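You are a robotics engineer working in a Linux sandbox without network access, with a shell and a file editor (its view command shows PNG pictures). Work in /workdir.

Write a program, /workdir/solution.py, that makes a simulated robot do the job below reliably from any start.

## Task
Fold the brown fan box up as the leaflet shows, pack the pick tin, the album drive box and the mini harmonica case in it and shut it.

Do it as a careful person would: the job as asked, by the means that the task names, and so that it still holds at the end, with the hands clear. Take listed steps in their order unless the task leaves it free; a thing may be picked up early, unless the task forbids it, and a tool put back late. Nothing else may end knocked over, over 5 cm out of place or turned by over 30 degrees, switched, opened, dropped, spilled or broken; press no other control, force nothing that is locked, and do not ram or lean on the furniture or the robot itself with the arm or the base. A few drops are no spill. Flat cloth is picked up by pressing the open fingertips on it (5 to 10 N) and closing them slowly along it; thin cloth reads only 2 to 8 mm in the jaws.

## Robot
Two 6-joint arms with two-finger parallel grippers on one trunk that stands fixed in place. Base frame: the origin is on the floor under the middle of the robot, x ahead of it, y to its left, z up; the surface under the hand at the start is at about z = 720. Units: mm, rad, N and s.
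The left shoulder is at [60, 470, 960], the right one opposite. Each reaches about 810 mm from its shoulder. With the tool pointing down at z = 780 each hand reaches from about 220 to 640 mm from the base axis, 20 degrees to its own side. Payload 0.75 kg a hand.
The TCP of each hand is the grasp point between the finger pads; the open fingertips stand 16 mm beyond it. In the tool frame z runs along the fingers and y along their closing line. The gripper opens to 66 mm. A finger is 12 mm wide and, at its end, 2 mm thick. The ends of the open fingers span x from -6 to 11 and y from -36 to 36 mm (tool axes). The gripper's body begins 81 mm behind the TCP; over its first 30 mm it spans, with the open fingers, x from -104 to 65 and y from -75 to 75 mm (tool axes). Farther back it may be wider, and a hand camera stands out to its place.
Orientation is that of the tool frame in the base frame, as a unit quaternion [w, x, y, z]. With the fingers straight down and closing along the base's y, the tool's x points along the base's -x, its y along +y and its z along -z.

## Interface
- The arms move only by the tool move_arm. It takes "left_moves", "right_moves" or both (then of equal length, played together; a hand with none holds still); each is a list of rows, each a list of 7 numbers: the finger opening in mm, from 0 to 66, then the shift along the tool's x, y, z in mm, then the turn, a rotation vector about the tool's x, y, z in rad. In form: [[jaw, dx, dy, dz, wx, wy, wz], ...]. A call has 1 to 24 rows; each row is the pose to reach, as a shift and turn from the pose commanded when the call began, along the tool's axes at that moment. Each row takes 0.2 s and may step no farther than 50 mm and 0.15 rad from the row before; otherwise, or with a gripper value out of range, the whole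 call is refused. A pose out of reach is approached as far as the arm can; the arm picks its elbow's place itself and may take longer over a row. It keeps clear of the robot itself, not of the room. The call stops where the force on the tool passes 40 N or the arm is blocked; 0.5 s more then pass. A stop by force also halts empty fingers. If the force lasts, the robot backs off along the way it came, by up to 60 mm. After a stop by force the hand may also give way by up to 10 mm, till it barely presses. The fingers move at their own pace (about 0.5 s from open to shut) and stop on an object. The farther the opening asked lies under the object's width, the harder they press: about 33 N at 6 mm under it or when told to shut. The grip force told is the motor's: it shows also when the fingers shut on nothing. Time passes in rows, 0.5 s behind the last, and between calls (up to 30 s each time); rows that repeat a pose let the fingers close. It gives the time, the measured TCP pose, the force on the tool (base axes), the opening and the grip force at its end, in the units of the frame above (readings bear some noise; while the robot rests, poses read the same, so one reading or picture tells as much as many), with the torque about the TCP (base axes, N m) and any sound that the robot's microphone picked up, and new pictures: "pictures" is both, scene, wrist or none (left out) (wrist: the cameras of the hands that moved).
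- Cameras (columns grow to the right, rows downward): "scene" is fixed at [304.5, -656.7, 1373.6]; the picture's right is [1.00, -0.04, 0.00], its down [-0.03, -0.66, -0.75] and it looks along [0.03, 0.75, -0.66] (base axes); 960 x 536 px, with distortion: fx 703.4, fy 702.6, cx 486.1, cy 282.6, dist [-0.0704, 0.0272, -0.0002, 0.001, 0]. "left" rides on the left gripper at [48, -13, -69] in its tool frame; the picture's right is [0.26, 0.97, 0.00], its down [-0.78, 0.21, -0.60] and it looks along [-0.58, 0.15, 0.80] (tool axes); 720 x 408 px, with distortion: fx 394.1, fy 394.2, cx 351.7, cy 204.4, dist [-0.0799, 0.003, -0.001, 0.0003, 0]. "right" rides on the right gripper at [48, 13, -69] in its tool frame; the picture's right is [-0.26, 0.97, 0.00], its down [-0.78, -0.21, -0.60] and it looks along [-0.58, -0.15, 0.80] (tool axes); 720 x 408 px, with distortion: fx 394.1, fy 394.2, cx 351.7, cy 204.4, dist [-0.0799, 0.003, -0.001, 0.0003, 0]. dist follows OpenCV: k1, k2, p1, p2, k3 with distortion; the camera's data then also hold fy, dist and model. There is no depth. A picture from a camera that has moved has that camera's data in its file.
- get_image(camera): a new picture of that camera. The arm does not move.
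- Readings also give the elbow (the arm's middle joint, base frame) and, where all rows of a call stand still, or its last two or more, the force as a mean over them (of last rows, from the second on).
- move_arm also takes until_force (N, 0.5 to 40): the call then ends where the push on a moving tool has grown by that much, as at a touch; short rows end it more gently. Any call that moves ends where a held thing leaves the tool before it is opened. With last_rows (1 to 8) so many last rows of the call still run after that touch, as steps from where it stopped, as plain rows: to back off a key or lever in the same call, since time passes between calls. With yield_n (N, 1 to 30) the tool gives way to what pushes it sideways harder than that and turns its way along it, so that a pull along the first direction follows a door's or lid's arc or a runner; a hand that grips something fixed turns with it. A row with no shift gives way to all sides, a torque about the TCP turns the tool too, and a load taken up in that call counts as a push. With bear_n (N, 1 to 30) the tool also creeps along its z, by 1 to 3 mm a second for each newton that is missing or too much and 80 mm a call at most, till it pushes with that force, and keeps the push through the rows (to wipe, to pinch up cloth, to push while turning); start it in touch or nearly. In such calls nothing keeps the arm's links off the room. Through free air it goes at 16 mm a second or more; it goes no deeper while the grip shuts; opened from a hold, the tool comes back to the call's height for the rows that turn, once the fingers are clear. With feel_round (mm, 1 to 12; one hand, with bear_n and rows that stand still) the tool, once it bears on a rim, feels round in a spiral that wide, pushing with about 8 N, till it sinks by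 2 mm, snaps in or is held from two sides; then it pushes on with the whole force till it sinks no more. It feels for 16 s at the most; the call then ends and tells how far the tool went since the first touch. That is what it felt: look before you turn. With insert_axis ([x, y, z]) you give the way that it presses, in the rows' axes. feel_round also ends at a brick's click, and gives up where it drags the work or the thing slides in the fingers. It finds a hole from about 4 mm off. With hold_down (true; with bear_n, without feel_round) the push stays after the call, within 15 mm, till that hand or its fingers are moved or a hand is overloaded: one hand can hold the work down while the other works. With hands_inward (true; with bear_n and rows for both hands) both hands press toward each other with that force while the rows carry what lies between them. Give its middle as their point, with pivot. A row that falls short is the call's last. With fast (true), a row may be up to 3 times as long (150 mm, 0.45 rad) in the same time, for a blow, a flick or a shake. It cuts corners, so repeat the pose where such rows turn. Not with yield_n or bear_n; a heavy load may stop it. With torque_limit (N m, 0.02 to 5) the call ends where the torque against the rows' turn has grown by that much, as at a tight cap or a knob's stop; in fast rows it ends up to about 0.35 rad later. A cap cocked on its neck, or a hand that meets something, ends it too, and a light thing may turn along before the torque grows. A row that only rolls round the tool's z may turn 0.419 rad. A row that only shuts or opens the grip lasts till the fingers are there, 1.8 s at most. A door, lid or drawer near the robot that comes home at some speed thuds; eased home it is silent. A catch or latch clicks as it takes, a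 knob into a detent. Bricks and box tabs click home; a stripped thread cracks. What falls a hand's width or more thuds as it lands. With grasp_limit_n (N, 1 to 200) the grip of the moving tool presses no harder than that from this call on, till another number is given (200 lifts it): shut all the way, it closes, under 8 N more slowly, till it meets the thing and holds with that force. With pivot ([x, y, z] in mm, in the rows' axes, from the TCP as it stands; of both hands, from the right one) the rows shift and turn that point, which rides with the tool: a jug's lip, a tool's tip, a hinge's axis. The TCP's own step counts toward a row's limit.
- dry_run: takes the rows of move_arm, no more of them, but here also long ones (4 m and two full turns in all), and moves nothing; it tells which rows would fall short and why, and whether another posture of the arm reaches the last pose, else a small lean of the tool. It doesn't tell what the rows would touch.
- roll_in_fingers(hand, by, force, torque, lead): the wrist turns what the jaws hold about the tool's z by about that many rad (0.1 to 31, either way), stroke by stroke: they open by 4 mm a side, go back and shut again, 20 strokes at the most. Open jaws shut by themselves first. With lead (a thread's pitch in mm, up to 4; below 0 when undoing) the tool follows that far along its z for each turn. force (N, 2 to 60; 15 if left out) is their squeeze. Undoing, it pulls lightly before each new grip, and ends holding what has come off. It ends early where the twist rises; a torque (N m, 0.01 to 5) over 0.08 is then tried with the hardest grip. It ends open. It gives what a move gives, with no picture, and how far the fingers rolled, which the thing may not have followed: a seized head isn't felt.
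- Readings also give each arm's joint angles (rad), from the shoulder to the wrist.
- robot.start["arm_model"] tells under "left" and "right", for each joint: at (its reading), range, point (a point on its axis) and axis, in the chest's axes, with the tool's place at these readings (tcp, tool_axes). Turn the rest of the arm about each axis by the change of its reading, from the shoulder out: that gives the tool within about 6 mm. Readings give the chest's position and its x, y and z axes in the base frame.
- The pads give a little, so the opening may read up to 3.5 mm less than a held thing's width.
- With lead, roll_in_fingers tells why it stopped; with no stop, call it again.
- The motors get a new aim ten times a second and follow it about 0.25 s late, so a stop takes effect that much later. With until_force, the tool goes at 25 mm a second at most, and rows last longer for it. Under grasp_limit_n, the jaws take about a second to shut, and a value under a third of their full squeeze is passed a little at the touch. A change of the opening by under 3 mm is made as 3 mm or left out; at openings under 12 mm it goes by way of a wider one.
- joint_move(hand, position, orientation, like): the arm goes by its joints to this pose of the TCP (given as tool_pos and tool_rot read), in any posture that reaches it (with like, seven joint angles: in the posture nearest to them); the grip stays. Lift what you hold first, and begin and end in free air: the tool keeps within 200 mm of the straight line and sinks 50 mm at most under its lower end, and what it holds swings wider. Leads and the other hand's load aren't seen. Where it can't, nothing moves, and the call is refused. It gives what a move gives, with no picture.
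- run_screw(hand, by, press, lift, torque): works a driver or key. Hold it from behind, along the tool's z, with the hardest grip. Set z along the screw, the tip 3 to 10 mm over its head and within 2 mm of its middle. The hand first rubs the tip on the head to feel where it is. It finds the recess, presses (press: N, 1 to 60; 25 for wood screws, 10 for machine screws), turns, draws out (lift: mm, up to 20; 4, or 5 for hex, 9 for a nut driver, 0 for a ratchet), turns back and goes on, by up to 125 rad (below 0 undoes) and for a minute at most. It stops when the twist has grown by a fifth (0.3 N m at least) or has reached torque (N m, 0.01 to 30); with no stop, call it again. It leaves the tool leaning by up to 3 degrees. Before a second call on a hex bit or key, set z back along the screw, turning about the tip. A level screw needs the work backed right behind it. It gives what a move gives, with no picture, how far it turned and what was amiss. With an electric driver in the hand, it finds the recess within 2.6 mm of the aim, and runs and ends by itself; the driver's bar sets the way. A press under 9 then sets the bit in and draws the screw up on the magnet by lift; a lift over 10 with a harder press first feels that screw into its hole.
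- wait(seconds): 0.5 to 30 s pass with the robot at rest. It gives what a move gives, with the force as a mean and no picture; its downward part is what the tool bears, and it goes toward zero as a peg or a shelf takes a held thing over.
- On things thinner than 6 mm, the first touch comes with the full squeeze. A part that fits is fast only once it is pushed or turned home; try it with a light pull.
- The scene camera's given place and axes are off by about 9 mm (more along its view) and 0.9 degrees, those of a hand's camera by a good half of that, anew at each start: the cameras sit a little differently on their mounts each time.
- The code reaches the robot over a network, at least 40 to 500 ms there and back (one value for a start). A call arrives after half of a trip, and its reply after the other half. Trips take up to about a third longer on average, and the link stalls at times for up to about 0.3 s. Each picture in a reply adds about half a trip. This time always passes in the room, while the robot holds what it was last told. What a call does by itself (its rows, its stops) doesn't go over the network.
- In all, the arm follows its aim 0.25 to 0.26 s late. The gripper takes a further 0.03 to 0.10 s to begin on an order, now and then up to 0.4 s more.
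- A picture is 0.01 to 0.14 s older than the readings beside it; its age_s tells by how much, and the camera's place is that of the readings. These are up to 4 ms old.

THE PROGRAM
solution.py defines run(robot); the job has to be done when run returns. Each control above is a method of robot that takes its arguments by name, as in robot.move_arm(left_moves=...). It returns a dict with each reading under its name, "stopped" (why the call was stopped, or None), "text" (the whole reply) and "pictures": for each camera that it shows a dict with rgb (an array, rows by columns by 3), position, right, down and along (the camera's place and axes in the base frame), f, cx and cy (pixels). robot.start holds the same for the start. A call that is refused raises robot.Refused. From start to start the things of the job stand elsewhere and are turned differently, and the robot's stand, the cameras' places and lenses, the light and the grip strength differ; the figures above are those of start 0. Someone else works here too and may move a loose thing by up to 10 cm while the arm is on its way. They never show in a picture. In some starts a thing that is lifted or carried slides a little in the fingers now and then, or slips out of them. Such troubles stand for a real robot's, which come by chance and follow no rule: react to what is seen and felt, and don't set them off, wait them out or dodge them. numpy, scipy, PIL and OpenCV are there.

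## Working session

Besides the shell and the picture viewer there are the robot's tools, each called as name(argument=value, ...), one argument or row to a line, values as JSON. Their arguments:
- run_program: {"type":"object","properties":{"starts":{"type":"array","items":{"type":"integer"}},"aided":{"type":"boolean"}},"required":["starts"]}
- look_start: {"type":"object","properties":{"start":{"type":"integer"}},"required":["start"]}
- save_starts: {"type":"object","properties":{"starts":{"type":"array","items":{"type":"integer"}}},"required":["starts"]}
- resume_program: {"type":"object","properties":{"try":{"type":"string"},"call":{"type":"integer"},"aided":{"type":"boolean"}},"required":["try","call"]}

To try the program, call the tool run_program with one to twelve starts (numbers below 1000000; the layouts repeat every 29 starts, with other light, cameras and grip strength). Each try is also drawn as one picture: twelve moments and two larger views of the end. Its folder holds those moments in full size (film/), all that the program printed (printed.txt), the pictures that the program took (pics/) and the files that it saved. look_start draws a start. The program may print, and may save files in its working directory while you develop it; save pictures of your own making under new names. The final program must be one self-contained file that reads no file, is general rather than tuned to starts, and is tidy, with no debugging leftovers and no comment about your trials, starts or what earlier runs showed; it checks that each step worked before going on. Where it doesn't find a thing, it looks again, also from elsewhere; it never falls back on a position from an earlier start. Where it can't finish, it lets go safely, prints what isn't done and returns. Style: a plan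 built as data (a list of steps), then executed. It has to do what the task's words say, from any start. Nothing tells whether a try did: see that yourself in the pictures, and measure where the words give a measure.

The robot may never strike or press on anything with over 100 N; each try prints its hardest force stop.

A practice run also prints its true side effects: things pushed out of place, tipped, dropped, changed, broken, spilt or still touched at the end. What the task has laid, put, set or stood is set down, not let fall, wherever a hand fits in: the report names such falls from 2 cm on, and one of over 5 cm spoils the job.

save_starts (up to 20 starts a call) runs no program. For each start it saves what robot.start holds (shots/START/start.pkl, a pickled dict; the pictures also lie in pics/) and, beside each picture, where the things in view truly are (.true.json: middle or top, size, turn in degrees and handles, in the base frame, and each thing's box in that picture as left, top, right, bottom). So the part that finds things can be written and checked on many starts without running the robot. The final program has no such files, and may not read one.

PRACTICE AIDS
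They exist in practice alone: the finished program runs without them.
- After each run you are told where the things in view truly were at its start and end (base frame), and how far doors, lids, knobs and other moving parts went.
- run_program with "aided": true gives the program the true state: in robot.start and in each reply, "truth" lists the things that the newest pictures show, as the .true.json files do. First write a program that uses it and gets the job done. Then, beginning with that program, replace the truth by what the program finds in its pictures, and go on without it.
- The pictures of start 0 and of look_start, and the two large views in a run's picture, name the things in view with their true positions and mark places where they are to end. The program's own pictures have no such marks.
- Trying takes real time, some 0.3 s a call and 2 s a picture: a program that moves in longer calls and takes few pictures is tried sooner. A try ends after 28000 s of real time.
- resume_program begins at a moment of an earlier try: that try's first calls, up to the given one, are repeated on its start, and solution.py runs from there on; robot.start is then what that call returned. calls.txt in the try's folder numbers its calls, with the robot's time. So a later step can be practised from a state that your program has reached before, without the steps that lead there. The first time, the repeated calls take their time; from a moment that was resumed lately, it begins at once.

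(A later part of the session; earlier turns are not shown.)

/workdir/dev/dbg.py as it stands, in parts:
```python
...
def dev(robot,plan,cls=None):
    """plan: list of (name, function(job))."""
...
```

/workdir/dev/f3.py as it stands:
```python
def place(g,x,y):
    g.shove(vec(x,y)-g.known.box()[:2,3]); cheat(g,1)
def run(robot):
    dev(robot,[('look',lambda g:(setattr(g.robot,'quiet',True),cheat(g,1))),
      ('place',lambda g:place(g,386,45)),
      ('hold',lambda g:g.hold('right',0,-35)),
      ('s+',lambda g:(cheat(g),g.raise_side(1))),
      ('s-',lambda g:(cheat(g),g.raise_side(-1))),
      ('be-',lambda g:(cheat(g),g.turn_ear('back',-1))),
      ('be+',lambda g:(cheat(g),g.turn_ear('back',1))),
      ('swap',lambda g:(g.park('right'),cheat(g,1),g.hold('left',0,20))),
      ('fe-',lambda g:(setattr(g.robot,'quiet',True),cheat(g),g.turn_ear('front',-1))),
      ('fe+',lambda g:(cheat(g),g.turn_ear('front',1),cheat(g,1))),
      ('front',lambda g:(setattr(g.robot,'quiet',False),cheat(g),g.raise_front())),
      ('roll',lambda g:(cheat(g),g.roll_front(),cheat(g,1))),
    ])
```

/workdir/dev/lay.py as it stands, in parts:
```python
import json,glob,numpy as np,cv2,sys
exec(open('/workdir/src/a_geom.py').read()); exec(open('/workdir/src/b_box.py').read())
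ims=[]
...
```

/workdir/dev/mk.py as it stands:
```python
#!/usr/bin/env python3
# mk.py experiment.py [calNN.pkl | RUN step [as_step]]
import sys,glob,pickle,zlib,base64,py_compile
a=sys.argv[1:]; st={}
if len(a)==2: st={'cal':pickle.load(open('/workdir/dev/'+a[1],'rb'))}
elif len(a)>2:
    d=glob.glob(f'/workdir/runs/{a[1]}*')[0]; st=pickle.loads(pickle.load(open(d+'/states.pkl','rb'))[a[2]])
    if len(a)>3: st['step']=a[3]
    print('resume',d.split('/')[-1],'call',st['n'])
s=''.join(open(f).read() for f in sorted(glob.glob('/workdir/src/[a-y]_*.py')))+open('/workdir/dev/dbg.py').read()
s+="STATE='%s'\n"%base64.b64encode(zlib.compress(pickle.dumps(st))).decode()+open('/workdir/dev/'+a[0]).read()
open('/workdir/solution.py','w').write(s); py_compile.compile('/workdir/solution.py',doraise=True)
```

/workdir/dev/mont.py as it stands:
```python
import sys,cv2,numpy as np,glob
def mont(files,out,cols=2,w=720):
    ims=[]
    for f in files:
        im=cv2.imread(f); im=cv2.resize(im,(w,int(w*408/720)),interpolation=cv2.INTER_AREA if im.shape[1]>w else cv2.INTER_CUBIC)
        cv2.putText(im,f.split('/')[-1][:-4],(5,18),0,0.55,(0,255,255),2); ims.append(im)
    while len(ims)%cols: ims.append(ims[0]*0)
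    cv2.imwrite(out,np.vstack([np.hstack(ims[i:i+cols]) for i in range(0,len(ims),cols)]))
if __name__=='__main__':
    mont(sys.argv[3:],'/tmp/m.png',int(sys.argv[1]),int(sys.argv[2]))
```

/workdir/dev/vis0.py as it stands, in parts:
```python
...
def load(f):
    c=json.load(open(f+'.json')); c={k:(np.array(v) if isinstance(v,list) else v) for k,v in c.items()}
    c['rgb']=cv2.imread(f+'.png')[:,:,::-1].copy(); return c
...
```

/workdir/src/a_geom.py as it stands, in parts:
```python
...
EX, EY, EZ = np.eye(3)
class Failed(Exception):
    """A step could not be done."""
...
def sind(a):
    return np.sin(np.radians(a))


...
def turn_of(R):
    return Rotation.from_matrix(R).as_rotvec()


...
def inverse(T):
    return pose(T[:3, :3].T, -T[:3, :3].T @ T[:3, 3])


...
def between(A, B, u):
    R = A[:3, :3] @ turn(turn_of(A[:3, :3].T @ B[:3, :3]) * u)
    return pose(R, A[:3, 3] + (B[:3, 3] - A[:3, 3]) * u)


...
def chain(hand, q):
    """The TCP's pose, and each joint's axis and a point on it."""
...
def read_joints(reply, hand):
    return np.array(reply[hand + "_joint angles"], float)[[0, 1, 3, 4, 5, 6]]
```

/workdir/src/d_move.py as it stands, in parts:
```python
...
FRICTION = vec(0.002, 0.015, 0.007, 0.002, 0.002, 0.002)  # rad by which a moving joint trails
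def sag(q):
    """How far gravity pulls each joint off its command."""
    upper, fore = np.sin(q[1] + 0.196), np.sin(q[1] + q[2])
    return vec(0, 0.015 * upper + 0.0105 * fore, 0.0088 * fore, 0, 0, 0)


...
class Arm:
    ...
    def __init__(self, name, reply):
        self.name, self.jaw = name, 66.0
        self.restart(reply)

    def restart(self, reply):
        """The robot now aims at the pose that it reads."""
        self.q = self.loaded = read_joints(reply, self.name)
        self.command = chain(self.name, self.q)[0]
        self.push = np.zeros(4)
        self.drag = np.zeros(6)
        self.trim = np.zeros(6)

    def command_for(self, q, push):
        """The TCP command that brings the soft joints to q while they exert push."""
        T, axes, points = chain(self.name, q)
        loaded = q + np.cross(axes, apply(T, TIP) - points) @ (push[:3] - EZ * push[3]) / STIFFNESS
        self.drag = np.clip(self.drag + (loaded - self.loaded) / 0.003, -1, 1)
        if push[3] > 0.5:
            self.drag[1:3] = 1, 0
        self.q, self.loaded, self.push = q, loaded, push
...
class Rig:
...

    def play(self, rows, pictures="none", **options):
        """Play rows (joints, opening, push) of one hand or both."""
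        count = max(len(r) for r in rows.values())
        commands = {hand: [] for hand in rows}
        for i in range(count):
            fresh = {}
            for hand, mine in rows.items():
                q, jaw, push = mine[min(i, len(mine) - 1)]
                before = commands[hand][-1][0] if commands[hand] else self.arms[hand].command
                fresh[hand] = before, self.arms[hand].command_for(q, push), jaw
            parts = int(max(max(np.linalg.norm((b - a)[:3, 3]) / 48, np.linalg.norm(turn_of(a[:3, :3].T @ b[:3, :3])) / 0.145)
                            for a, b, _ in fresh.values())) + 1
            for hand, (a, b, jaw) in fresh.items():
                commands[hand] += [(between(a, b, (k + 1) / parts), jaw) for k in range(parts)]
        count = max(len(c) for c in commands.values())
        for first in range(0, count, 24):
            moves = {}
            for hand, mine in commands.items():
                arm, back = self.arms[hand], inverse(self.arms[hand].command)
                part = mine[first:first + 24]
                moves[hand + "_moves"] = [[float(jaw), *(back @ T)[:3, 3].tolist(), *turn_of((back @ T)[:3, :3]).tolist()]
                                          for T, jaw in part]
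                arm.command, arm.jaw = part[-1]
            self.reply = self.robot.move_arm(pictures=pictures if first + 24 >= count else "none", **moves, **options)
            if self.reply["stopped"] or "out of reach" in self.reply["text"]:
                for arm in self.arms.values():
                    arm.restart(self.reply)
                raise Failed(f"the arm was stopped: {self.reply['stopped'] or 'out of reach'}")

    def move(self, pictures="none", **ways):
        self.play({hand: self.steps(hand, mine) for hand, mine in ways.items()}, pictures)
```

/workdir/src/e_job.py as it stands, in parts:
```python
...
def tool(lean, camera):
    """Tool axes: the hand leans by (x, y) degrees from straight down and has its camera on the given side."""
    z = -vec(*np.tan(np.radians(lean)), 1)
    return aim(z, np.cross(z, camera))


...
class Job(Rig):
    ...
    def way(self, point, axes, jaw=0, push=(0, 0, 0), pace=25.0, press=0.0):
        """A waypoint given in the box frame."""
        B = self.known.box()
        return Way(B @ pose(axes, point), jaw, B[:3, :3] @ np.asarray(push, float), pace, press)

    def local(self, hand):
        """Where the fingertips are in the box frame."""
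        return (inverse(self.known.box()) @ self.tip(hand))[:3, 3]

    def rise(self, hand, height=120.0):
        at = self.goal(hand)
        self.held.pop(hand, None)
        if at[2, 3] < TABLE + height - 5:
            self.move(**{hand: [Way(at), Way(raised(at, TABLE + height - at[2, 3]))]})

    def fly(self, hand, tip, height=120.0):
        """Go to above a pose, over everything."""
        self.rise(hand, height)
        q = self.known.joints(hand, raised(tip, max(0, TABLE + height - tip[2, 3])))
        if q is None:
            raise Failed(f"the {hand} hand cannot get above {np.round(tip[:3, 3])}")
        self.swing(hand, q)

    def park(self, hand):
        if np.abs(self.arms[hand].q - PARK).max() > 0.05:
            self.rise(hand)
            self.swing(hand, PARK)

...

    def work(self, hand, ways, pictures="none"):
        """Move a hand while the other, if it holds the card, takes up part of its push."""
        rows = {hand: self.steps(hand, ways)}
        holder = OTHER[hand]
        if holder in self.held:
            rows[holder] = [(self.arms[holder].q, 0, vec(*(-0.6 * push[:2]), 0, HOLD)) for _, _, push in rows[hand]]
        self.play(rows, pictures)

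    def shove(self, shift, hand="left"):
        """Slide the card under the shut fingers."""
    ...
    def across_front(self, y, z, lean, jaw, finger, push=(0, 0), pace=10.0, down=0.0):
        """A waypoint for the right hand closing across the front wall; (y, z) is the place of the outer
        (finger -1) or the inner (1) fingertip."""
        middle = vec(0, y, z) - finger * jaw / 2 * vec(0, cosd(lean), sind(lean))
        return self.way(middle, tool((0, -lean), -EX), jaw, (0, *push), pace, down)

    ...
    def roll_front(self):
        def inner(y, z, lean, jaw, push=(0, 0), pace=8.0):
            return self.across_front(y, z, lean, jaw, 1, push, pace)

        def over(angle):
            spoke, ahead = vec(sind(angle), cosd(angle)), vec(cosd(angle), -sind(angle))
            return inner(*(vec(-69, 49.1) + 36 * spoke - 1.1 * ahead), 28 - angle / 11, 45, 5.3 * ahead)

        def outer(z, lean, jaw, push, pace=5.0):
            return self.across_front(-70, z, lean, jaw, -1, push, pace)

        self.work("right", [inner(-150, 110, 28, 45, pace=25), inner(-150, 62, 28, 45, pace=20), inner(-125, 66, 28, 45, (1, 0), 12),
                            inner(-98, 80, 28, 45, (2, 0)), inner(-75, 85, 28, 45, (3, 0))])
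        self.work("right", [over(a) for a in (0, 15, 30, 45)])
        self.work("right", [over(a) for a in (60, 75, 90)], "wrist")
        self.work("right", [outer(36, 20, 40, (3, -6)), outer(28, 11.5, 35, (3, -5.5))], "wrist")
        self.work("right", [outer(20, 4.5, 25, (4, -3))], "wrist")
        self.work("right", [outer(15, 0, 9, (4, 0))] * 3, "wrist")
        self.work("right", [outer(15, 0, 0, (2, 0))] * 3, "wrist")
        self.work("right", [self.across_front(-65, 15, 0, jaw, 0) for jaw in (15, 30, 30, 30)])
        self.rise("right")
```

```bash
cd /workdir && python3 - <<'E'
import re
s=open('src/d_move.py').read()
a=s.index('    def play(self'); b=s.index('    def move(self')
s=s[:a]+'''    def play(self, rows, pictures="none", kneading=False, **options):
        """Play rows (joints, opening, push) of one hand or both. While kneading, card may leave the grip."""
        count = max(len(r) for r in rows.values())
        queue = [{hand: (self.arms[hand].command_for(mine[i][0], mine[i][2]), mine[i][1]) if i < len(mine) else None
                  for hand, mine in rows.items()} for i in range(count)]
        while queue:
            queue = self.subdivided(queue)
            moves = {}
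            for hand in rows:
                arm, back = self.arms[hand], inverse(self.arms[hand].command)
                part = [row[hand] for row in queue[:24]]
                moves[hand + "_moves"] = [[float(jaw), *(back @ T)[:3, 3].tolist(), *turn_of((back @ T)[:3, :3]).tolist()]
                                          for T, jaw in part]
                arm.command, arm.jaw = part[-1]
            self.reply = self.robot.move_arm(pictures=pictures if len(queue) <= 24 else "none", **moves, **options)
            trouble = self.reply["stopped"] or ("out of reach" if "out of reach" in self.reply["text"] else None)
            done = 24
            if trouble and kneading and "left the tool" in trouble:
                done = int(re.search(r"row (\\d+)", trouble).group(1))
                queue += queue[-1:] * (done == len(queue))
                for hand, arm in self.arms.items():
                    arm.command = arm.command_after_stop(self.reply)
                    if hand not in rows:
                        arm.restart(self.reply)
            elif trouble:
                for arm in self.arms.values():
                    arm.restart(self.reply)
                raise Failed(f"the arm was stopped: {trouble}")
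            queue = queue[done:]

    def subdivided(self, queue):
        """The rows of commands with more between them where a step would be too long."""
        last, out = {hand: (self.arms[hand].command, self.arms[hand].jaw) for hand in queue[0]}, []
        for row in queue:
            row = {hand: entry or last[hand] for hand, entry in row.items()}
            steps = [inverse(last[hand][0]) @ T for hand, (T, _) in row.items()]
            parts = 1 + int(max(max(np.linalg.norm(d[:3, 3]) / 48, np.linalg.norm(turn_of(d[:3, :3])) / 0.145) for d in steps))
            out += [{hand: (between(last[hand][0], T, (k + 1) / parts), jaw) for hand, (T, jaw) in row.items()}
                    for k in range(parts)]
            last = row
        return out

'''+s[b:]
s=s.replace('''        self.q = self.loaded = read_joints(reply, self.name)
        self.command = chain(self.name, self.q)[0]
        self.push = np.zeros(4)
        self.drag = np.zeros(6)
        self.trim = np.zeros(6)
''','''        self.push = np.zeros(4)
        self.command = self.command_after_stop(reply)
        self.q = self.loaded = read_joints(reply, self.name)
        self.drag = np.zeros(6)
        self.trim = np.zeros(6)

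    def command_after_stop(self, reply):
        """A stop makes the robot aim at the pose it had then; unless it leans on the table it has sagged since."""
        q = read_joints(reply, self.name)
        return chain(self.name, q - np.maximum(sag(q) - FRICTION, 0) * (self.push[3] < 1))[0]
''')
s=s.replace('''        self.name, self.jaw = name, 66.0
        self.restart(reply)
''','''        self.name, self.jaw = name, 66.0
        self.restart(reply)
''')
open('src/d_move.py','w').write(s)
s=open('src/a_geom.py').read()
if 'import re' not in s: s='import re\n\n'+s
open('src/a_geom.py','w').write(s)
s=open('src/e_job.py').read()
s=s.replace('def work(self, hand, ways, pictures="none"):','def work(self, hand, ways, pictures="none", **options):').replace('        self.play(rows, pictures)\n\n    def shove','        self.play(rows, pictures, **options)\n\n    def shove')
a=s.index('        self.work("right", [over(a) for a in (0, 15, 30, 45)])')
s=s[:a]+'''        for ways in ([over(a) for a in (0, 15, 30, 45)], [over(a) for a in (60, 75, 90)],
                     [outer(36, 20, 40, (3, -6)), outer(28, 11.5, 35, (3, -5.5))], [outer(20, 4.5, 25, (4, -3))],
                     [outer(15, 0, 12, (4, 0))] * 3, [outer(15, 0, 0, (2, 0))] * 3):
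            self.work("right", ways, kneading=True)
        self.work("right", [self.across_front(-65, 15, 0, jaw, 0) for jaw in (15, 30, 30, 30)], "wrist")
        self.rise("right")
'''
open('src/e_job.py','w').write(s)
E
grep -n "restart" src/d_move.py; python3 dev/mk.py f3.py 042 roll
```

```text
31:        self.restart(reply)
33:    def restart(self, reply):
123:                        arm.restart(self.reply)
126:                    arm.restart(self.reply)
resume 042_start17 call 83
```

```bash
cd /workdir && python3 - <<'E'
s=open('src/d_move.py').read()
s=s.replace('''        self.push = np.zeros(4)
        self.command = self.command_after_stop(reply)
        self.q = self.loaded''','''        self.command = self.command_after_stop(reply)
        self.push = np.zeros(4)
        self.q = self.loaded''')
s=s.replace("self.name, self.jaw = name, 66.0\n","self.name, self.jaw, self.push = name, 66.0, np.zeros(4)\n")
open('src/d_move.py','w').write(s)
E
python3 dev/mk.py f3.py 042 roll
```

```text
resume 042_start17 call 83
```

resume_program(
  try="042_start17",
  call=83,
  aided=true,
)

```text
start 17: the program ran to its end; ended at 203 s after 12 calls; force stops 0; side effects: fan box is still touched; picture: runs/043_start17/film.png
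truly, at the start (base frame, mm): brown fan box middle [441.0, 89.0, 722.0], turned 8.0 degrees; pick tin middle [438.0, -224.0, 732.0], turned 85.0 degrees; brown fan box inside top [441.0, 90.0, 723.0], turned 8.0 degrees; album drive box middle [364.0, -223.0, 733.0], turned 89.0 degrees; mini harmonica case middle [294.0, -222.0, 734.0], turned 94.0 degrees; folded tour t-shirt middle [431.0, -441.0, 772.0], turned -90.0 degrees; folded tour t-shirt middle [427.0, -439.0, 751.0], turned -89.0 degrees; merchandise tray middle [366.0, -223.0, 725.0], turned 89.0 degrees; folded tour t-shirt middle [427.0, -445.0, 730.0], turned -91.0 degrees; brown fan box left side middle [332.0, 72.0, 722.0], turned to 0.0 degrees (shut 90.0, open 0.0); brown fan box left front ear middle [346.0, -21.0, 722.0], turned to -0.0 degrees (shut 90.0, open 0.0); brown fan box left back ear middle [318.0, 164.0, 721.0], turned to 0.0 degrees (shut 90.0, open 0.0); brown fan box front wall middle [455.0, -4.0, 722.0], turned to -0.0 degrees (shut 90.0, open 0.0); brown fan box wall top middle [459.0, -31.0, 722.0], turned to -0.0 degrees (shut 90.0, open 0.0); brown fan box inner wall middle [463.0, -57.0, 722.0], turned to 0.0 degrees (shut 90.0, open 0.0); brown fan box back wall middle [428.0, 181.0, 722.0], turned to 0.2 degrees (shut 90.0, open 0.0)
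truly, at the end (base frame, mm): brown fan box middle [399.0, 52.0, 721.0], turned 6.0 degrees; pick tin middle [438.0, -224.0, 732.0], turned 85.0 degrees; brown fan box inside top [398.0, 53.0, 723.0], turned 6.0 degrees; album drive box middle [364.0, -223.0, 733.0], turned 89.0 degrees; mini harmonica case middle [294.0, -222.0, 734.0], turned 94.0 degrees; brown fan box back wall middle [389.0, 144.0, 722.0], turned to 0.1 degrees (shut 90.0, open 0.0); brown fan box left back ear middle [331.0, 119.0, 745.0], turned to 72.3 degrees (shut 90.0, open 0.0); brown fan box right back ear middle [451.0, 133.0, 745.0], turned to 69.4 degrees (shut 90.0, open 0.0); brown fan box inner wall middle [407.0, -27.0, 781.0], turned to 31.1 degrees (shut 90.0, open 0.0); brown fan box left side middle [313.0, 43.0, 746.0], turned to 91.5 degrees (shut 90.0, open 0.0); brown fan box right side middle [484.0, 60.0, 746.0], turned to 91.4 degrees (shut 90.0, open 0.0); brown fan box wall top middle [409.0, -45.0, 763.0], turned to 55.9 degrees (shut 90.0, open 0.0); brown fan box left front ear middle [349.0, -20.0, 745.0], turned to 89.5 degrees (shut 90.0, open 0.0); brown fan box front wall middle [407.0, -32.0, 741.0], turned to 52.1 degrees (shut 90.0, open 0.0); brown fan box lid middle [380.0, 232.0, 722.0], turned to -0.1 degrees (shut 90.0, open 0.0); brown fan box left lid wing middle [280.0, 224.0, 722.0], turned to 0.0 degrees (shut 90.0, open 0.0)
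truly, parts that move: brown fan box left side turns from 90 (shut) to 0 (open) degrees: 0 at the start, 0 to 92 on the way, 91.5 at the end; brown fan box left front ear turns from 90 (shut) to 0 (open) degrees: -0 at the start, -43.4 to 164.7 on the way, 89.5 at the end; brown fan box left back ear turns from 90 (shut) to 0 (open) degrees: 0 at the start, 0 to 72.4 on the way, 72.3 at the end; brown fan box front wall turns from 90 (shut) to 0 (open) degrees: -0 at the start, -0.2 to 90.6 on the way, 52.1 at the end; brown fan box wall top turns from 90 (shut) to 0 (open) degrees: -0 at the start, -0 to 98.3 on the way, 55.9 at the end; brown fan box inner wall turns from 90 (shut) to 0 (open) degrees: 0 at the start, 0 to 61.5 on the way, 31.1 at the end; brown fan box back wall turns from 90 (shut) to 0 (open) degrees: 0.2 at the start, 0.1 to 0.2 on the way, 0.1 at the end; brown fan box right back ear turns from 90 (shut) to 0 (open) degrees: 69.5 at the start, 69.4 to 69.5 on the way, 69.4 at the end
== roll @ 83
84 r [ -7 -91  74] e[-7  4  0] F[-6 -7  2] w45 | inner=17 top=3 front=84 
85 r [-13 -57  63] e[-13   8  -3] F[-8 -8  4] w45 | inner=37 top=23 front=91 fe+=91 
86 r [-10 -52  37] e[-10   3  -6] F[-9 -6  6] w45 | top=64 fe+=90 
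87 r [ -5 -54  28] e[-5 -1 -4] F[1 1 2] w34 | top=91 inner=34 fe+=92 stopped in row 4 (right hand): the held thing left the tool; the commanded pose is now the measured one
88 r [ -5 -53  28] e[-5  0 -4] F[ -6 -11   2] w34 |  
89 r [ -1 -55  26] e[-1  3  5] F[1 0 2] w25 | top=97 inner=44 box[4 4] 2 stopped in row 3 (right hand): the held thing left the tool; the commanded pose is now the measured one
90 r [  0 -54  26] e[0 4 5] F[ -9 -17   6] w25 | inner=46 fe-=90 fe+=90 box[5 5] 2 
91 r [  1 -57  25] e[ 1  7 10] F[-11 -19   6] w18 | top=98 inner=58 box[6 5] 2 
92 r [  1 -58  25] e[ 1 12 10] F[11 12 -4] w17 | inner=62 front=89 box[6 5] 2 
93 r [  1 -56  27] e[ 1  9 12] F[-7 -6  4] w30 | top=93 inner=47 box[6 5] 2 
94 r [  4 -62 126] e[4 3 6] F[ 0  1 -4] w30 | inner=31 top=56 front=52 box[6 5] 2 
   box [399.5  48.4] 5.5
== end @ 95
{'s+': 92, 'fe+': 90, 'be+': 70, 's-': 92, 'be-': 72, 'fe-': 90, 'inner': 31, 'top': 56, 'front': 52}
```

```bash
cd /workdir && python3 - <<'E'
s=open('src/e_job.py').read()
a=s.index('        for ways in ([over(a) for a in (0, 15, 30, 45)]')
s=s[:a]+'''        self.work("right", [over(a) for a in range(0, 91, 15)], kneading=True)
        down = 7.0
        for z, lean, jaw in ((26, 12, 41), (19, 6, 36), (15, 2, 31), (12, 0, 26), (10, 0, 21)):
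            self.work("right", [outer(z, lean, jaw, (2, -down))] * 2, kneading=True)
            down = np.clip(down + 0.7 * (self.local("right")[2] - jaw / 2 * sind(lean) - z), 0, 18)
        self.work("right", [outer(10, 0, 15, (0, 0))] * 2, kneading=True)
        self.work("right", [self.across_front(-65, 10, 0, 15, 0)], kneading=True)
        self.work("right", [self.across_front(-65, 10, 0, 0, 0)] * 4, "wrist", kneading=True)
        self.work("right", [self.across_front(-65, 10, 0, 0, 0, (0, 6))] * 4, kneading=True)
        self.work("right", [self.across_front(-65, 15, 0, jaw, 0) for jaw in (15, 30, 30, 30)], "wrist")
        self.rise("right")
'''
open('src/e_job.py','w').write(s)
E
python3 dev/mk.py f3.py 042 roll
```

```text
resume 042_start17 call 83
```

resume_program(
  try="042_start17",
  call=83,
  aided=true,
)

```text
start 17: the program ran to its end; ended at 210 s after 18 calls; force stops 0; side effects: fan box is still touched; picture: runs/044_start17/film.png
truly, at the start (base frame, mm): brown fan box middle [441.0, 89.0, 722.0], turned 8.0 degrees; pick tin middle [438.0, -224.0, 732.0], turned 85.0 degrees; brown fan box inside top [441.0, 90.0, 723.0], turned 8.0 degrees; album drive box middle [364.0, -223.0, 733.0], turned 89.0 degrees; mini harmonica case middle [294.0, -222.0, 734.0], turned 94.0 degrees; folded tour t-shirt middle [431.0, -441.0, 772.0], turned -90.0 degrees; folded tour t-shirt middle [427.0, -439.0, 751.0], turned -89.0 degrees; merchandise tray middle [366.0, -223.0, 725.0], turned 89.0 degrees; folded tour t-shirt middle [427.0, -445.0, 730.0], turned -91.0 degrees; brown fan box left side middle [332.0, 72.0, 722.0], turned to 0.0 degrees (shut 90.0, open 0.0); brown fan box left front ear middle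 [346.0, -21.0, 722.0], turned to -0.0 degrees (shut 90.0, open 0.0); brown fan box left back ear middle [318.0, 164.0, 721.0], turned to 0.0 degrees (shut 90.0, open 0.0); brown fan box front wall middle [455.0, -4.0, 722.0], turned to -0.0 degrees (shut 90.0, open 0.0); brown fan box wall top middle [459.0, -31.0, 722.0], turned to -0.0 degrees (shut 90.0, open 0.0); brown fan box inner wall middle [463.0, -57.0, 722.0], turned to 0.0 degrees (shut 90.0, open 0.0); brown fan box back wall middle [428.0, 181.0, 722.0], turned to 0.2 degrees (shut 90.0, open 0.0)
truly, at the end (base frame, mm): brown fan box middle [397.0, 50.0, 721.0], turned 5.0 degrees; pick tin middle [438.0, -224.0, 732.0], turned 85.0 degrees; brown fan box inside top [397.0, 51.0, 723.0], turned 5.0 degrees; album drive box middle [364.0, -223.0, 733.0], turned 89.0 degrees; mini harmonica case middle [294.0, -222.0, 734.0], turned 94.0 degrees; brown fan box back wall middle [388.0, 142.0, 721.0], turned to 0.1 degrees (shut 90.0, open 0.0); brown fan box left back ear middle [330.0, 118.0, 745.0], turned to 72.3 degrees (shut 90.0, open 0.0); brown fan box right back ear middle [450.0, 130.0, 745.0], turned to 69.4 degrees (shut 90.0, open 0.0); brown fan box inner wall middle [404.0, -26.0, 778.0], turned to 38.6 degrees (shut 90.0, open 0.0); brown fan box left side middle [311.0, 41.0, 746.0], turned to 91.5 degrees (shut 90.0, open 0.0); brown fan box right side middle [482.0, 58.0, 746.0], turned to 91.5 degrees (shut 90.0, open 0.0); brown fan box wall top middle [406.0, -47.0, 763.0], turned to 57.1 degrees (shut 90.0, open 0.0); brown fan box left front ear middle [347.0, -21.0, 745.0], turned to 89.4 degrees (shut 90.0, open 0.0); brown fan box front wall middle [405.0, -34.0, 741.0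], turned to 52.1 degrees (shut 90.0, open 0.0); brown fan box lid middle [380.0, 230.0, 722.0], turned to -0.1 degrees (shut 90.0, open 0.0); brown fan box left lid wing middle [280.0, 224.0, 722.0], turned to 0.0 degrees (shut 90.0, open 0.0)
truly, parts that move: brown fan box left side turns from 90 (shut) to 0 (open) degrees: 0 at the start, 0 to 91.9 on the way, 91.5 at the end; brown fan box left front ear turns from 90 (shut) to 0 (open) degrees: -0 at the start, -0 to 89.4 on the way, 89.4 at the end; brown fan box left back ear turns from 90 (shut) to 0 (open) degrees: 0 at the start, 0 to 72.4 on the way, 72.3 at the end; brown fan box front wall turns from 90 (shut) to 0 (open) degrees: -0 at the start, -0 to 90.6 on the way, 52.1 at the end; brown fan box wall top turns from 90 (shut) to 0 (open) degrees: -0 at the start, -0 to 98.5 on the way, 57.1 at the end; brown fan box inner wall turns from 90 (shut) to 0 (open) degrees: 0 at the start, 0 to 73.8 on the way, 38.6 at the end; brown fan box back wall turns from 90 (shut) to 0 (open) degrees: 0.2 at the start, 0 to 0.8 on the way, 0.1 at the end; brown fan box right back ear turns from 90 (shut) to 0 (open) degrees: 69.5 at the start, 69.4 to 69.5 on the way, 69.4 at the end
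== roll @ 83
84 r [ -6 -90  74] e[-6  5  0] F[-6 -7  2] w45 | inner=18 top=3 front=84 
85 r [-11 -53  37] e[-11   1  -5] F[-7 -4  5] w45 | top=65 inner=38 front=88 
86 r [ -7 -51  24] e[-7 -1 -7] F[-8 -9  5] w40 | top=86 front=91 
87 r [ -3 -55  19] e[-3 -3 -2] F[1 2 2] w36 | inner=39 top=97 stopped in row 3 (right hand): the held thing left the tool; the commanded pose is now the measured one
88 r [ -2 -51  21] e[-2  1  0] F[ -8 -12   0] w37 | inner=35 box[1 2] 1 
89 r [ -1 -54  19] e[-1  1  3] F[2 2 3] w30 | inner=43 top=98 box[3 3] 1 stopped in row 3 (right hand): the held thing left the tool; the commanded pose is now the measured one
90 r [  0 -52  19] e[0 2 4] F[-3 -7  9] w31 |  box[3 3] 1 
91 r [  2 -55  17] e[2 2 5] F[ 9 10  2] w27 | inner=51 box[4 4] 2 stopped in row 2 (right hand): the held thing left the tool; the commanded pose is now the measured one
92 r [  3 -55  17] e[3 2 5] F[3 2 1] w26 | inner=54 box[5 3] 2 stopped in row 1 (right hand): the held thing left the tool; the commanded pose is now the measured one
93 r [  2 -55  17] e[2 2 5] F[ -9 -12   4] w25 |  box[4 4] 2 
94 r [  2 -56  16] e[2 3 6] F[ 0 -3 12] w22 | inner=59 box[4 4] 2 
95 r [  3 -58  17] e[3 4 7] F[ 8 11 -7] w20 | inner=63 front=89 top=96 box[4 4] 2 
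96 r [  1 -59  16] e[1 6 6] F[12 16 -8] w20 |  box[4 3] 2 
97 r [  1 -59  16] e[1 6 6] F[ 7 10 -7] w20 | inner=67 top=94 box[4 3] 2 
98 r [  2 -59  18] e[2 6 8] F[ 0  0 -9] w18 | inner=74 top=89 box[4 3] 2 tilt 1 
99 r [  1 -61  18] e[1 4 3] F[10 13 -3] w31 | inner=66 box[4 3] 2 
100 r [  2 -63 126] e[2 2 6] F[ 0  0 -4] w30 | inner=39 top=57 front=52 box[4 3] 2 
101 | fe-=89 box[4 3] 2 
   box [397.5  46.4] 5.2
== end @ 101
{'s+': 92, 'fe+': 90, 'be+': 70, 's-': 92, 'be-': 72, 'fe-': 89, 'inner': 39, 'top': 57, 'front': 52}
```

```bash
cd /workdir && ls runs/044_start17/pics; python3 dev/mont.py 2 720 runs/044_start17/pics/*_right.png runs/044_start17/pics/*_left.png; python3 - <<'E'
import pickle
L=pickle.load(open('/workdir/runs/044_start17/log.pkl','rb'))
for e in L:
    if e['n'] in(97,98):
        print(e['n'],e['r']['right_gripper_force'],e['r']['right_width'])
        for t in e['r']['truth']:
            if any(k in t['name'] for k in('wall','top')): print({k:v for k,v in t.items() if k not in('box',)})
E
```

```text
127_left.json
127_left.png
127_right.json
127_right.png
129_left.json
129_left.png
129_right.json
129_right.png
131_scene.json
131_scene.png
97 32.0 19.5
{'name': 'brown fan box inner wall', 'centre': [402.0, -5.0, 747.0], 'handles': [[401.0, 1.0, 733.0]], 'moves': 'turns', 'axis': [-1.0, -0.09, 0.0], 'pivot': [403.0, -13.0, 769.0], 'now': 66.7, 'shut_open': [90.0, 0.0]}
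{'name': 'brown fan box front wall', 'centre': [403.0, -20.0, 746.0], 'moves': 'turns', 'axis': [-1.0, -0.09, 0.0], 'pivot': [403.0, -19.0, 722.0], 'now': 88.7, 'shut_open': [90.0, 0.0]}
{'name': 'brown fan box wall top', 'centre': [403.0, -17.0, 770.0], 'moves': 'turns', 'axis': [-1.0, -0.09, 0.0], 'pivot': [403.0, -20.0, 770.0], 'now': 93.6, 'shut_open': [90.0, 0.0]}
{'name': 'brown fan box back wall', 'centre': [388.0, 142.0, 721.0], 'moves': 'turns', 'axis': [1.0, 0.09, 0.0], 'pivot': [390.0, 118.0, 721.0], 'now': 0.2, 'shut_open': [90.0, 0.0]}
98 27.8 18.4
{'name': 'brown fan box inner wall', 'centre': [402.0, -6.0, 749.0], 'handles': [[402.0, -1.0, 734.0]], 'moves': 'turns', 'axis': [-1.0, -0.1, 0.0], 'pivot': [403.0, -13.0, 771.0], 'now': 73.8, 'shut_open': [90.0, 0.0]}
{'name': 'brown fan box front wall', 'centre': [403.0, -20.0, 747.0], 'moves': 'turns', 'axis': [-1.0, -0.1, 0.0], 'pivot': [403.0, -19.0, 723.0], 'now': 88.6, 'shut_open': [90.0, 0.0]}
{'name': 'brown fan box wall top', 'centre': [403.0, -16.0, 771.0], 'moves': 'turns', 'axis': [-1.0, -0.1, 0.0], 'pivot': [403.0, -20.0, 771.0], 'now': 88.7, 'shut_open': [90.0, 0.0]}
{'name': 'brown fan box back wall', 'centre': [388.0, 142.0, 721.0], 'moves': 'turns', 'axis': [1.0, 0.1, 0.0], 'pivot': [390.0, 118.0, 721.0], 'now': 0.8, 'shut_open': [90.0, 0.0]}
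```

View /tmp/m.png

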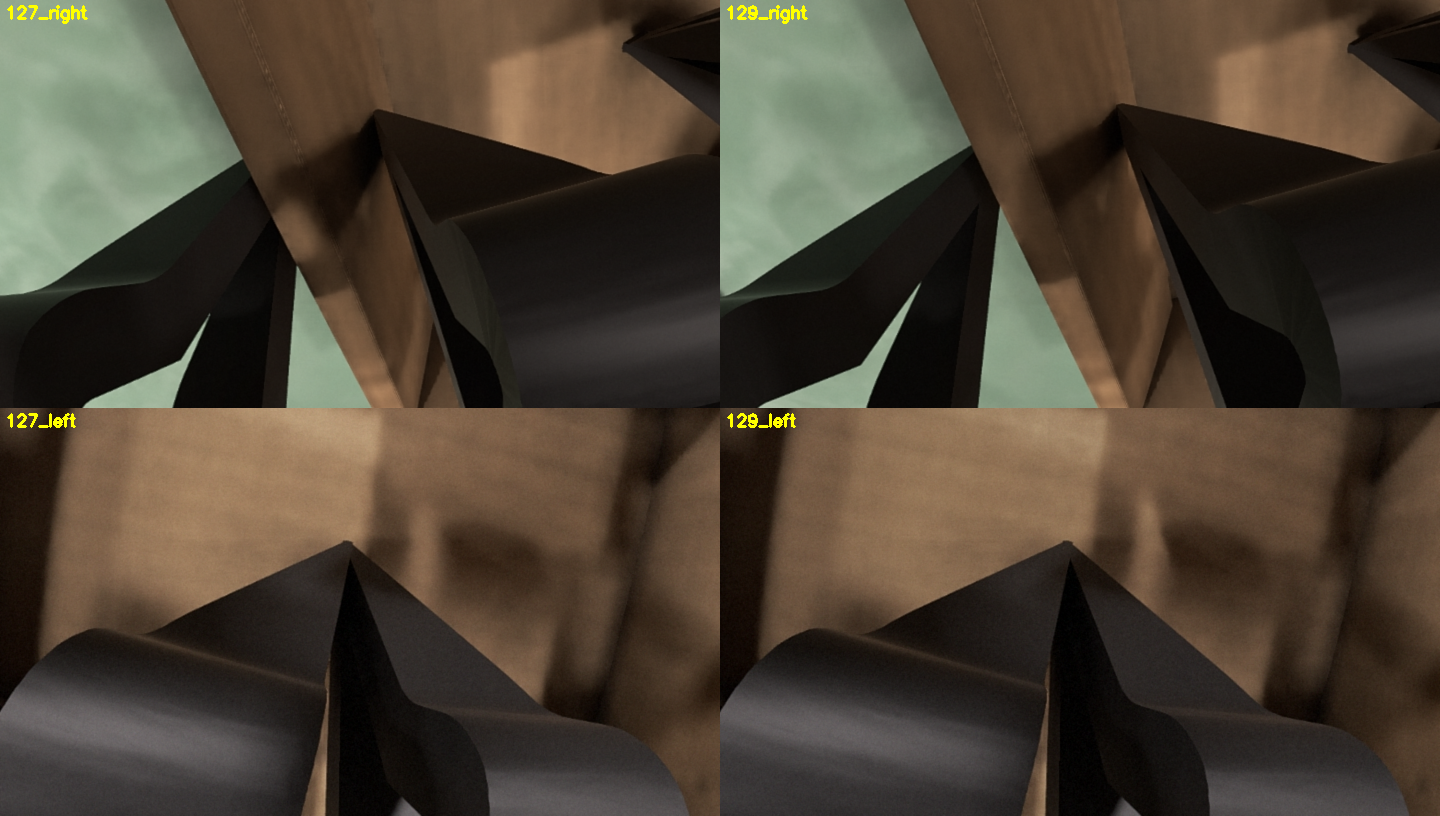

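```bash
cd /workdir && python3 - <<'E'
s=open('src/e_job.py').read()
s=s.replace("            return self.across_front(-70, z, lean, jaw, -1, push, pace)","            return self.across_front(-70 + (48 - z) * min(0, sind(lean)), z, lean, jaw, -1, push, pace)")
a=s.index('        down = 7.0\n')
s=s[:a]+'''        self.work("right", [outer(27, 10, 41, (2, -7)), outer(21, 3, 36, (2, -9))], kneading=True)
        self.work("right", [outer(14, -3, 35, (2, -12)), outer(4, -3, 35, (2, -18))] + [outer(4, -3, 35, (2, -18))] * 2, kneading=True)
        self.work("right", [outer(4, -3, 35, (2, -3))] * 2, kneading=True)
        self.work("right", [outer(4, -3, 20, (2, 0))] * 3, kneading=True)
        self.work("right", [self.across_front(-65, 4, -3, 0, 0)] * 4, kneading=True)
        self.work("right", [self.across_front(-65, 4, lean, 0, 0, (0, 4)) for lean in (-1, 1, 3, 3, 3)], kneading=True)
        self.work("right", [self.across_front(-65, 4, 0, jaw, 0) for jaw in (15, 30, 30, 30)], "wrist")
        self.rise("right")
'''
open('src/e_job.py','w').write(s)
E
python3 dev/mk.py f3.py 042 roll
```

```text
resume 042_start17 call 83
```

resume_program(
  try="042_start17",
  call=83,
  aided=true,
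)

```text
start 17: the program ran to its end; ended at 203 s after 11 calls; force stops 0; side effects: fan box is still touched; picture: runs/045_start17/film.png
truly, at the start (base frame, mm): brown fan box middle [441.0, 89.0, 722.0], turned 8.0 degrees; pick tin middle [438.0, -224.0, 732.0], turned 85.0 degrees; brown fan box inside top [441.0, 90.0, 723.0], turned 8.0 degrees; album drive box middle [364.0, -223.0, 733.0], turned 89.0 degrees; mini harmonica case middle [294.0, -222.0, 734.0], turned 94.0 degrees; folded tour t-shirt middle [431.0, -441.0, 772.0], turned -90.0 degrees; folded tour t-shirt middle [427.0, -439.0, 751.0], turned -89.0 degrees; merchandise tray middle [366.0, -223.0, 725.0], turned 89.0 degrees; folded tour t-shirt middle [427.0, -445.0, 730.0], turned -91.0 degrees; brown fan box left side middle [332.0, 72.0, 722.0], turned to 0.0 degrees (shut 90.0, open 0.0); brown fan box left front ear middle [346.0, -21.0, 722.0], turned to -0.0 degrees (shut 90.0, open 0.0); brown fan box left back ear middle [318.0, 164.0, 721.0], turned to 0.0 degrees (shut 90.0, open 0.0); brown fan box front wall middle [455.0, -4.0, 722.0], turned to -0.0 degrees (shut 90.0, open 0.0); brown fan box wall top middle [459.0, -31.0, 722.0], turned to -0.0 degrees (shut 90.0, open 0.0); brown fan box inner wall middle [463.0, -57.0, 722.0], turned to 0.0 degrees (shut 90.0, open 0.0); brown fan box back wall middle [428.0, 181.0, 722.0], turned to 0.2 degrees (shut 90.0, open 0.0)
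truly, at the end (base frame, mm): brown fan box middle [394.0, 47.0, 721.0], turned 4.0 degrees; pick tin middle [438.0, -224.0, 732.0], turned 85.0 degrees; brown fan box inside top [394.0, 49.0, 723.0], turned 4.0 degrees; album drive box middle [364.0, -223.0, 733.0], turned 89.0 degrees; mini harmonica case middle [294.0, -222.0, 734.0], turned 94.0 degrees; brown fan box back wall middle [388.0, 140.0, 721.0], turned to 0.1 degrees (shut 90.0, open 0.0); brown fan box left back ear middle [329.0, 117.0, 745.0], turned to 72.3 degrees (shut 90.0, open 0.0); brown fan box right back ear middle [450.0, 126.0, 745.0], turned to 69.4 degrees (shut 90.0, open 0.0); brown fan box wall top middle [398.0, -19.0, 771.0], turned to 69.6 degrees (shut 90.0, open 0.0); brown fan box left side middle [308.0, 41.0, 746.0], turned to 91.5 degrees (shut 90.0, open 0.0); brown fan box right side middle [480.0, 53.0, 746.0], turned to 91.4 degrees (shut 90.0, open 0.0); brown fan box inner wall middle [398.0, -15.0, 748.0], turned to 108.8 degrees (shut 90.0, open 0.0); brown fan box front wall middle [399.0, -22.0, 746.0], turned to 89.8 degrees (shut 90.0, open 0.0); brown fan box lid middle [382.0, 228.0, 722.0], turned to -0.1 degrees (shut 90.0, open 0.0); brown fan box left lid wing middle [282.0, 224.0, 722.0], turned to 0.0 degrees (shut 90.0, open 0.0); brown fan box right lid wing middle [482.0, 237.0, 722.0], turned to 0.1 degrees (shut 90.0, open 0.0)
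truly, parts that move: brown fan box left side turns from 90 (shut) to 0 (open) degrees: 0 at the start, 0 to 91.9 on the way, 91.5 at the end; brown fan box left front ear turns from 90 (shut) to 0 (open) degrees: -0 at the start, -0 to -0 on the way, -0 at the end; brown fan box left back ear turns from 90 (shut) to 0 (open) degrees: 0 at the start, 0 to 72.4 on the way, 72.3 at the end; brown fan box front wall turns from 90 (shut) to 0 (open) degrees: -0 at the start, -0 to 90.5 on the way, 89.8 at the end; brown fan box wall top turns from 90 (shut) to 0 (open) degrees: -0 at the start, -0 to 97.9 on the way, 69.6 at the end; brown fan box inner wall turns from 90 (shut) to 0 (open) degrees: 0 at the start, 0 to 110.4 on the way, 108.8 at the end; brown fan box back wall turns from 90 (shut) to 0 (open) degrees: 0.2 at the start, 0.1 to 0.2 on the way, 0.1 at the end; brown fan box right back ear turns from 90 (shut) to 0 (open) degrees: 69.5 at the start, 69.4 to 69.5 on the way, 69.4 at the end
== roll @ 83
84 r [ -6 -90  74] e[-6  5  0] F[-6 -7  2] w45 | inner=18 top=3 front=84 
85 r [-11 -53  37] e[-11   1  -5] F[-7 -4  5] w45 | top=65 inner=38 front=88 
86 r [ -4 -53  15] e[-4 -1 -7] F[-8 -9  5] w37 | inner=41 front=90 top=97 
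87 r [ -1 -58   1] e[-1 -3 -2] F[-10 -18  26] w35 | inner=56 
88 r [  0 -58   2] e[ 0 -3 -1] F[-3 -8  0] w35 |  
89 r [  0 -60   2] e[ 0  2 -2] F[12 12 -7] w22 | inner=78 front=89 top=86 
90 r [  0 -67   2] e[ 0 -2 -2] F[ 6  7 -2] w8 | front=90 inner=109 top=71 
91 r [  1 -66   3] e[ 1 -1 -1] F[11 12 -3] w9 | top=70 
92 r [  0 -67   4] e[ 0 -2  0] F[ -8 -10   2] w31 |  
93 r [  1 -64 116] e[ 1  1 -4] F[ 1  1 -4] w31 |  
   box [394.9  43.8] 3.5
== end @ 94
{'s+': 92, 'fe+': 90, 'be+': 70, 's-': 92, 'be-': 72, 'fe-': 92, 'inner': 109, 'top': 70, 'front': 90}
```

```bash
cd /workdir && cat > dev/h1.py <<'E'
def seat(g):
    g.park('left')
    R=tool((0,-15),EY)
    g.fly('right',g.way((0,-20,90),R).tip,90)
    g.move('none',right=[g.way((0,-40,80),tool((0,10),EY),66)]*3)
    g.move('wrist',right=[g.way((0,-40,80),tool((0,10),EY),66)])
    R=tool((0,-5),EY)
    g.move(right=[g.way((0,-64,62),R,66),g.way((0,-64,52),R,66,pace=4)])
    for f in (5,10,15,20,25):
        g.move(right=[g.way((0,-64,50),R,66,(0,0,-f))]*2)
    g.move(right=[g.way((0,-64,50),R,66),g.way((0,-64,80),R,66),g.way((0,-40,80),tool((0,10),EY),66)])
    g.move('wrist',right=[g.way((0,-40,80),tool((0,10),EY),66)])
def run(robot):
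    dev(robot,[('seat',lambda g:(seat(g))),
    ])
E
python3 dev/mk.py h1.py 045 end seat
```

```text
resume 045_start17 call 94
```

resume_program(
  try="045_start17",
  call=94,
  aided=true,
)

```text
start 17: the program ran to its end; ended at 209 s after 3 calls; force stops 0; side effects: none; picture: runs/046_start17/film.png
truly, at the start (base frame, mm): brown fan box middle [441.0, 89.0, 722.0], turned 8.0 degrees; pick tin middle [438.0, -224.0, 732.0], turned 85.0 degrees; brown fan box inside top [441.0, 90.0, 723.0], turned 8.0 degrees; album drive box middle [364.0, -223.0, 733.0], turned 89.0 degrees; mini harmonica case middle [294.0, -222.0, 734.0], turned 94.0 degrees; folded tour t-shirt middle [431.0, -441.0, 772.0], turned -90.0 degrees; folded tour t-shirt middle [427.0, -439.0, 751.0], turned -89.0 degrees; merchandise tray middle [366.0, -223.0, 725.0], turned 89.0 degrees; folded tour t-shirt middle [427.0, -445.0, 730.0], turned -91.0 degrees; brown fan box left side middle [332.0, 72.0, 722.0], turned to 0.0 degrees (shut 90.0, open 0.0); brown fan box left front ear middle [346.0, -21.0, 722.0], turned to -0.0 degrees (shut 90.0, open 0.0); brown fan box left back ear middle [318.0, 164.0, 721.0], turned to 0.0 degrees (shut 90.0, open 0.0); brown fan box front wall middle [455.0, -4.0, 722.0], turned to -0.0 degrees (shut 90.0, open 0.0); brown fan box wall top middle [459.0, -31.0, 722.0], turned to -0.0 degrees (shut 90.0, open 0.0); brown fan box inner wall middle [463.0, -57.0, 722.0], turned to 0.0 degrees (shut 90.0, open 0.0); brown fan box back wall middle [428.0, 181.0, 722.0], turned to 0.2 degrees (shut 90.0, open 0.0)
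truly, at the end (base frame, mm): brown fan box middle [394.0, 47.0, 721.0], turned 4.0 degrees; brown fan box inside top [394.0, 49.0, 723.0], turned 4.0 degrees; mini harmonica case middle [294.0, -222.0, 734.0], turned 94.0 degrees; brown fan box inner wall middle [399.0, -27.0, 770.0], turned to 63.2 degrees (shut 90.0, open 0.0); brown fan box wall top middle [401.0, -51.0, 763.0], turned to 53.6 degrees (shut 90.0, open 0.0); brown fan box front wall middle [400.0, -37.0, 740.0], turned to 51.7 degrees (shut 90.0, open 0.0); brown fan box left front ear middle [342.0, -23.0, 745.0], turned to 89.4 degrees (shut 90.0, open 0.0); brown fan box right side middle [480.0, 53.0, 746.0], turned to 91.4 degrees (shut 90.0, open 0.0); brown fan box left side middle [308.0, 41.0, 746.0], turned to 91.5 degrees (shut 90.0, open 0.0); brown fan box left back ear middle [329.0, 117.0, 745.0], turned to 72.3 degrees (shut 90.0, open 0.0); brown fan box right back ear middle [450.0, 126.0, 745.0], turned to 69.4 degrees (shut 90.0, open 0.0); brown fan box back wall middle [388.0, 140.0, 722.0], turned to 0.1 degrees (shut 90.0, open 0.0); brown fan box lid middle [382.0, 228.0, 722.0], turned to -0.1 degrees (shut 90.0, open 0.0); brown fan box right lid wing middle [482.0, 237.0, 722.0], turned to 0.1 degrees (shut 90.0, open 0.0); brown fan box left lid wing middle [282.0, 224.0, 722.0], turned to 0.0 degrees (shut 90.0, open 0.0); merchandise tray middle [366.0, -223.0, 725.0], turned 89.0 degrees
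truly, parts that move: brown fan box left side turns from 90 (shut) to 0 (open) degrees: 0 at the start, 0 to 91.9 on the way, 91.5 at the end; brown fan box left front ear turns from 90 (shut) to 0 (open) degrees: -0 at the start, -0 to 89.4 on the way, 89.4 at the end; brown fan box left back ear turns from 90 (shut) to 0 (open) degrees: 0 at the start, 0 to 72.4 on the way, 72.3 at the end; brown fan box front wall turns from 90 (shut) to 0 (open) degrees: -0 at the start, -0 to 90.5 on the way, 51.7 at the end; brown fan box wall top turns from 90 (shut) to 0 (open) degrees: -0 at the start, -0 to 97.9 on the way, 53.6 at the end; brown fan box inner wall turns from 90 (shut) to 0 (open) degrees: 0 at the start, 0 to 110.4 on the way, 63.2 at the end; brown fan box back wall turns from 90 (shut) to 0 (open) degrees: 0.2 at the start, 0.1 to 0.2 on the way, 0.1 at the end; brown fan box right back ear turns from 90 (shut) to 0 (open) degrees: 69.5 at the start, 69.4 to 69.5 on the way, 69.4 at the end
== seat @ 94
95 l [ -1  19 119] e[ 0  0 -1] F[ 0  0 -4] w0 | inner=63 top=54 front=52 
                                         ~^^^
  File "solution.py", line 859, in <lambda>
    dev(robot,[('seat',lambda g:(seat(g))),
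                                 ~~~~^^^
  File "solution.py", line 850, in seat
    g.move('none',right=[g.way((0,-40,80),tool((0,10),EY),66)]*3)
    ~~~~~~^^^^^^^^^^^^^^^^^^^^^^^^^^^^^^^^^^^^^^^^^^^^^^^^^^^^^^^
  File "solution.py", line 569, in move
    self.play({hand: self.steps(hand, mine) for hand, mine in ways.items()}, pictures)
                     ~~~~~~~~~~^^^^^^^^^^^^
  File "solution.py", line 521, in steps
    raise Failed(f"the {hand} hand cannot reach {np.round(way.tip[:3, 3])}")
<run_path>.Failed: the right hand cannot reach [397.   4. 800.]

{'s+': 92, 'fe+': 90, 'be+': 70, 's-': 92, 'be-': 72, 'fe-': 92, 'inner': 63, 'top': 54, 'front': 52}
```

```bash
cd /workdir && ls runs/045_start17/pics; python3 - <<'E'
import json,glob,pickle,numpy as np
P={}
for f in sorted(glob.glob('shots/*/pics/*scene.true.json')):
    d=json.load(open(f)); d=d if isinstance(d,list) else d.get('things',d)
    for t in d:
        if 'pivot' in t: P.setdefault(t['name'],[]).append((t['centre'][2],t['pivot'][2]))
for k,v in P.items(): print(k,len(v),np.mean(v,0))
L=pickle.load(open('/workdir/runs/045_start17/log.pkl','rb'))
for e in L:
    if e['n'] in(90,91,92,93,94):
        print(e['n'],e['r'].get('right_gripper_force'),e['r'].get('right_width'),[ (t['name'][14:],t['now'],t['pivot']) for t in e['r']['truth'] if any(k in t['name'] for k in('front wall','inner','wall top'))])
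E
```

```text
121_left.json
121_left.png
121_right.json
121_right.png
124_scene.json
124_scene.png
brown fan box back wall 29 [721.13793103 721.10344828]
brown fan box left lid wing 10 [721. 721.]
brown fan box right back ear 17 [721.11764706 721.11764706]
brown fan box left back ear 24 [721.125      721.16666667]
brown fan box right side 21 [721.19047619 721.19047619]
brown fan box left side 26 [721.19230769 721.19230769]
brown fan box lid 19 [721.05263158 721.        ]
brown fan box front wall 24 [721.20833333 721.20833333]
brown fan box right front ear 14 [721.28571429 721.28571429]
brown fan box wall top 18 [721.27777778 721.27777778]
brown fan box inner wall 13 [721.23076923 721.23076923]
brown fan box right lid wing 17 [721.05882353 721.        ]
brown fan box left front ear 15 [721.26666667 721.26666667]
brown fan box lid flap 12 [721. 721.]
90 27.4 8.2 [('front wall', 90.0, [399.0, -22.0, 722.0]), ('inner wall', 109.3, [398.0, -15.0, 772.0]), ('wall top', 70.9, [399.0, -22.0, 770.0])]
91 29.3 8.6 [('front wall', 90.0, [399.0, -22.0, 721.0]), ('inner wall', 110.4, [398.0, -16.0, 772.0]), ('wall top', 69.7, [399.0, -22.0, 769.0])]
92 0.0 30.6 [('front wall', 89.8, [399.0, -22.0, 721.0]), ('inner wall', 108.9, [398.0, -16.0, 772.0]), ('wall top', 69.5, [399.0, -22.0, 769.0])]
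93 0.0 30.6 [('wall top', 69.5, [399.0, -22.0, 769.0]), ('inner wall', 108.8, [398.0, -16.0, 772.0]), ('front wall', 89.8, [399.0, -22.0, 721.0])]
94 None None [('wall top', 69.5, [399.0, -22.0, 769.0]), ('inner wall', 108.8, [398.0, -16.0, 772.0]), ('front wall', 89.8, [399.0, -22.0, 721.0])]
```

```bash
cd /workdir && python3 dev/mont.py 2 900 runs/045_start17/pics/*_right.png runs/045_start17/pics/*_scene.png
```

```text
(no output)
```

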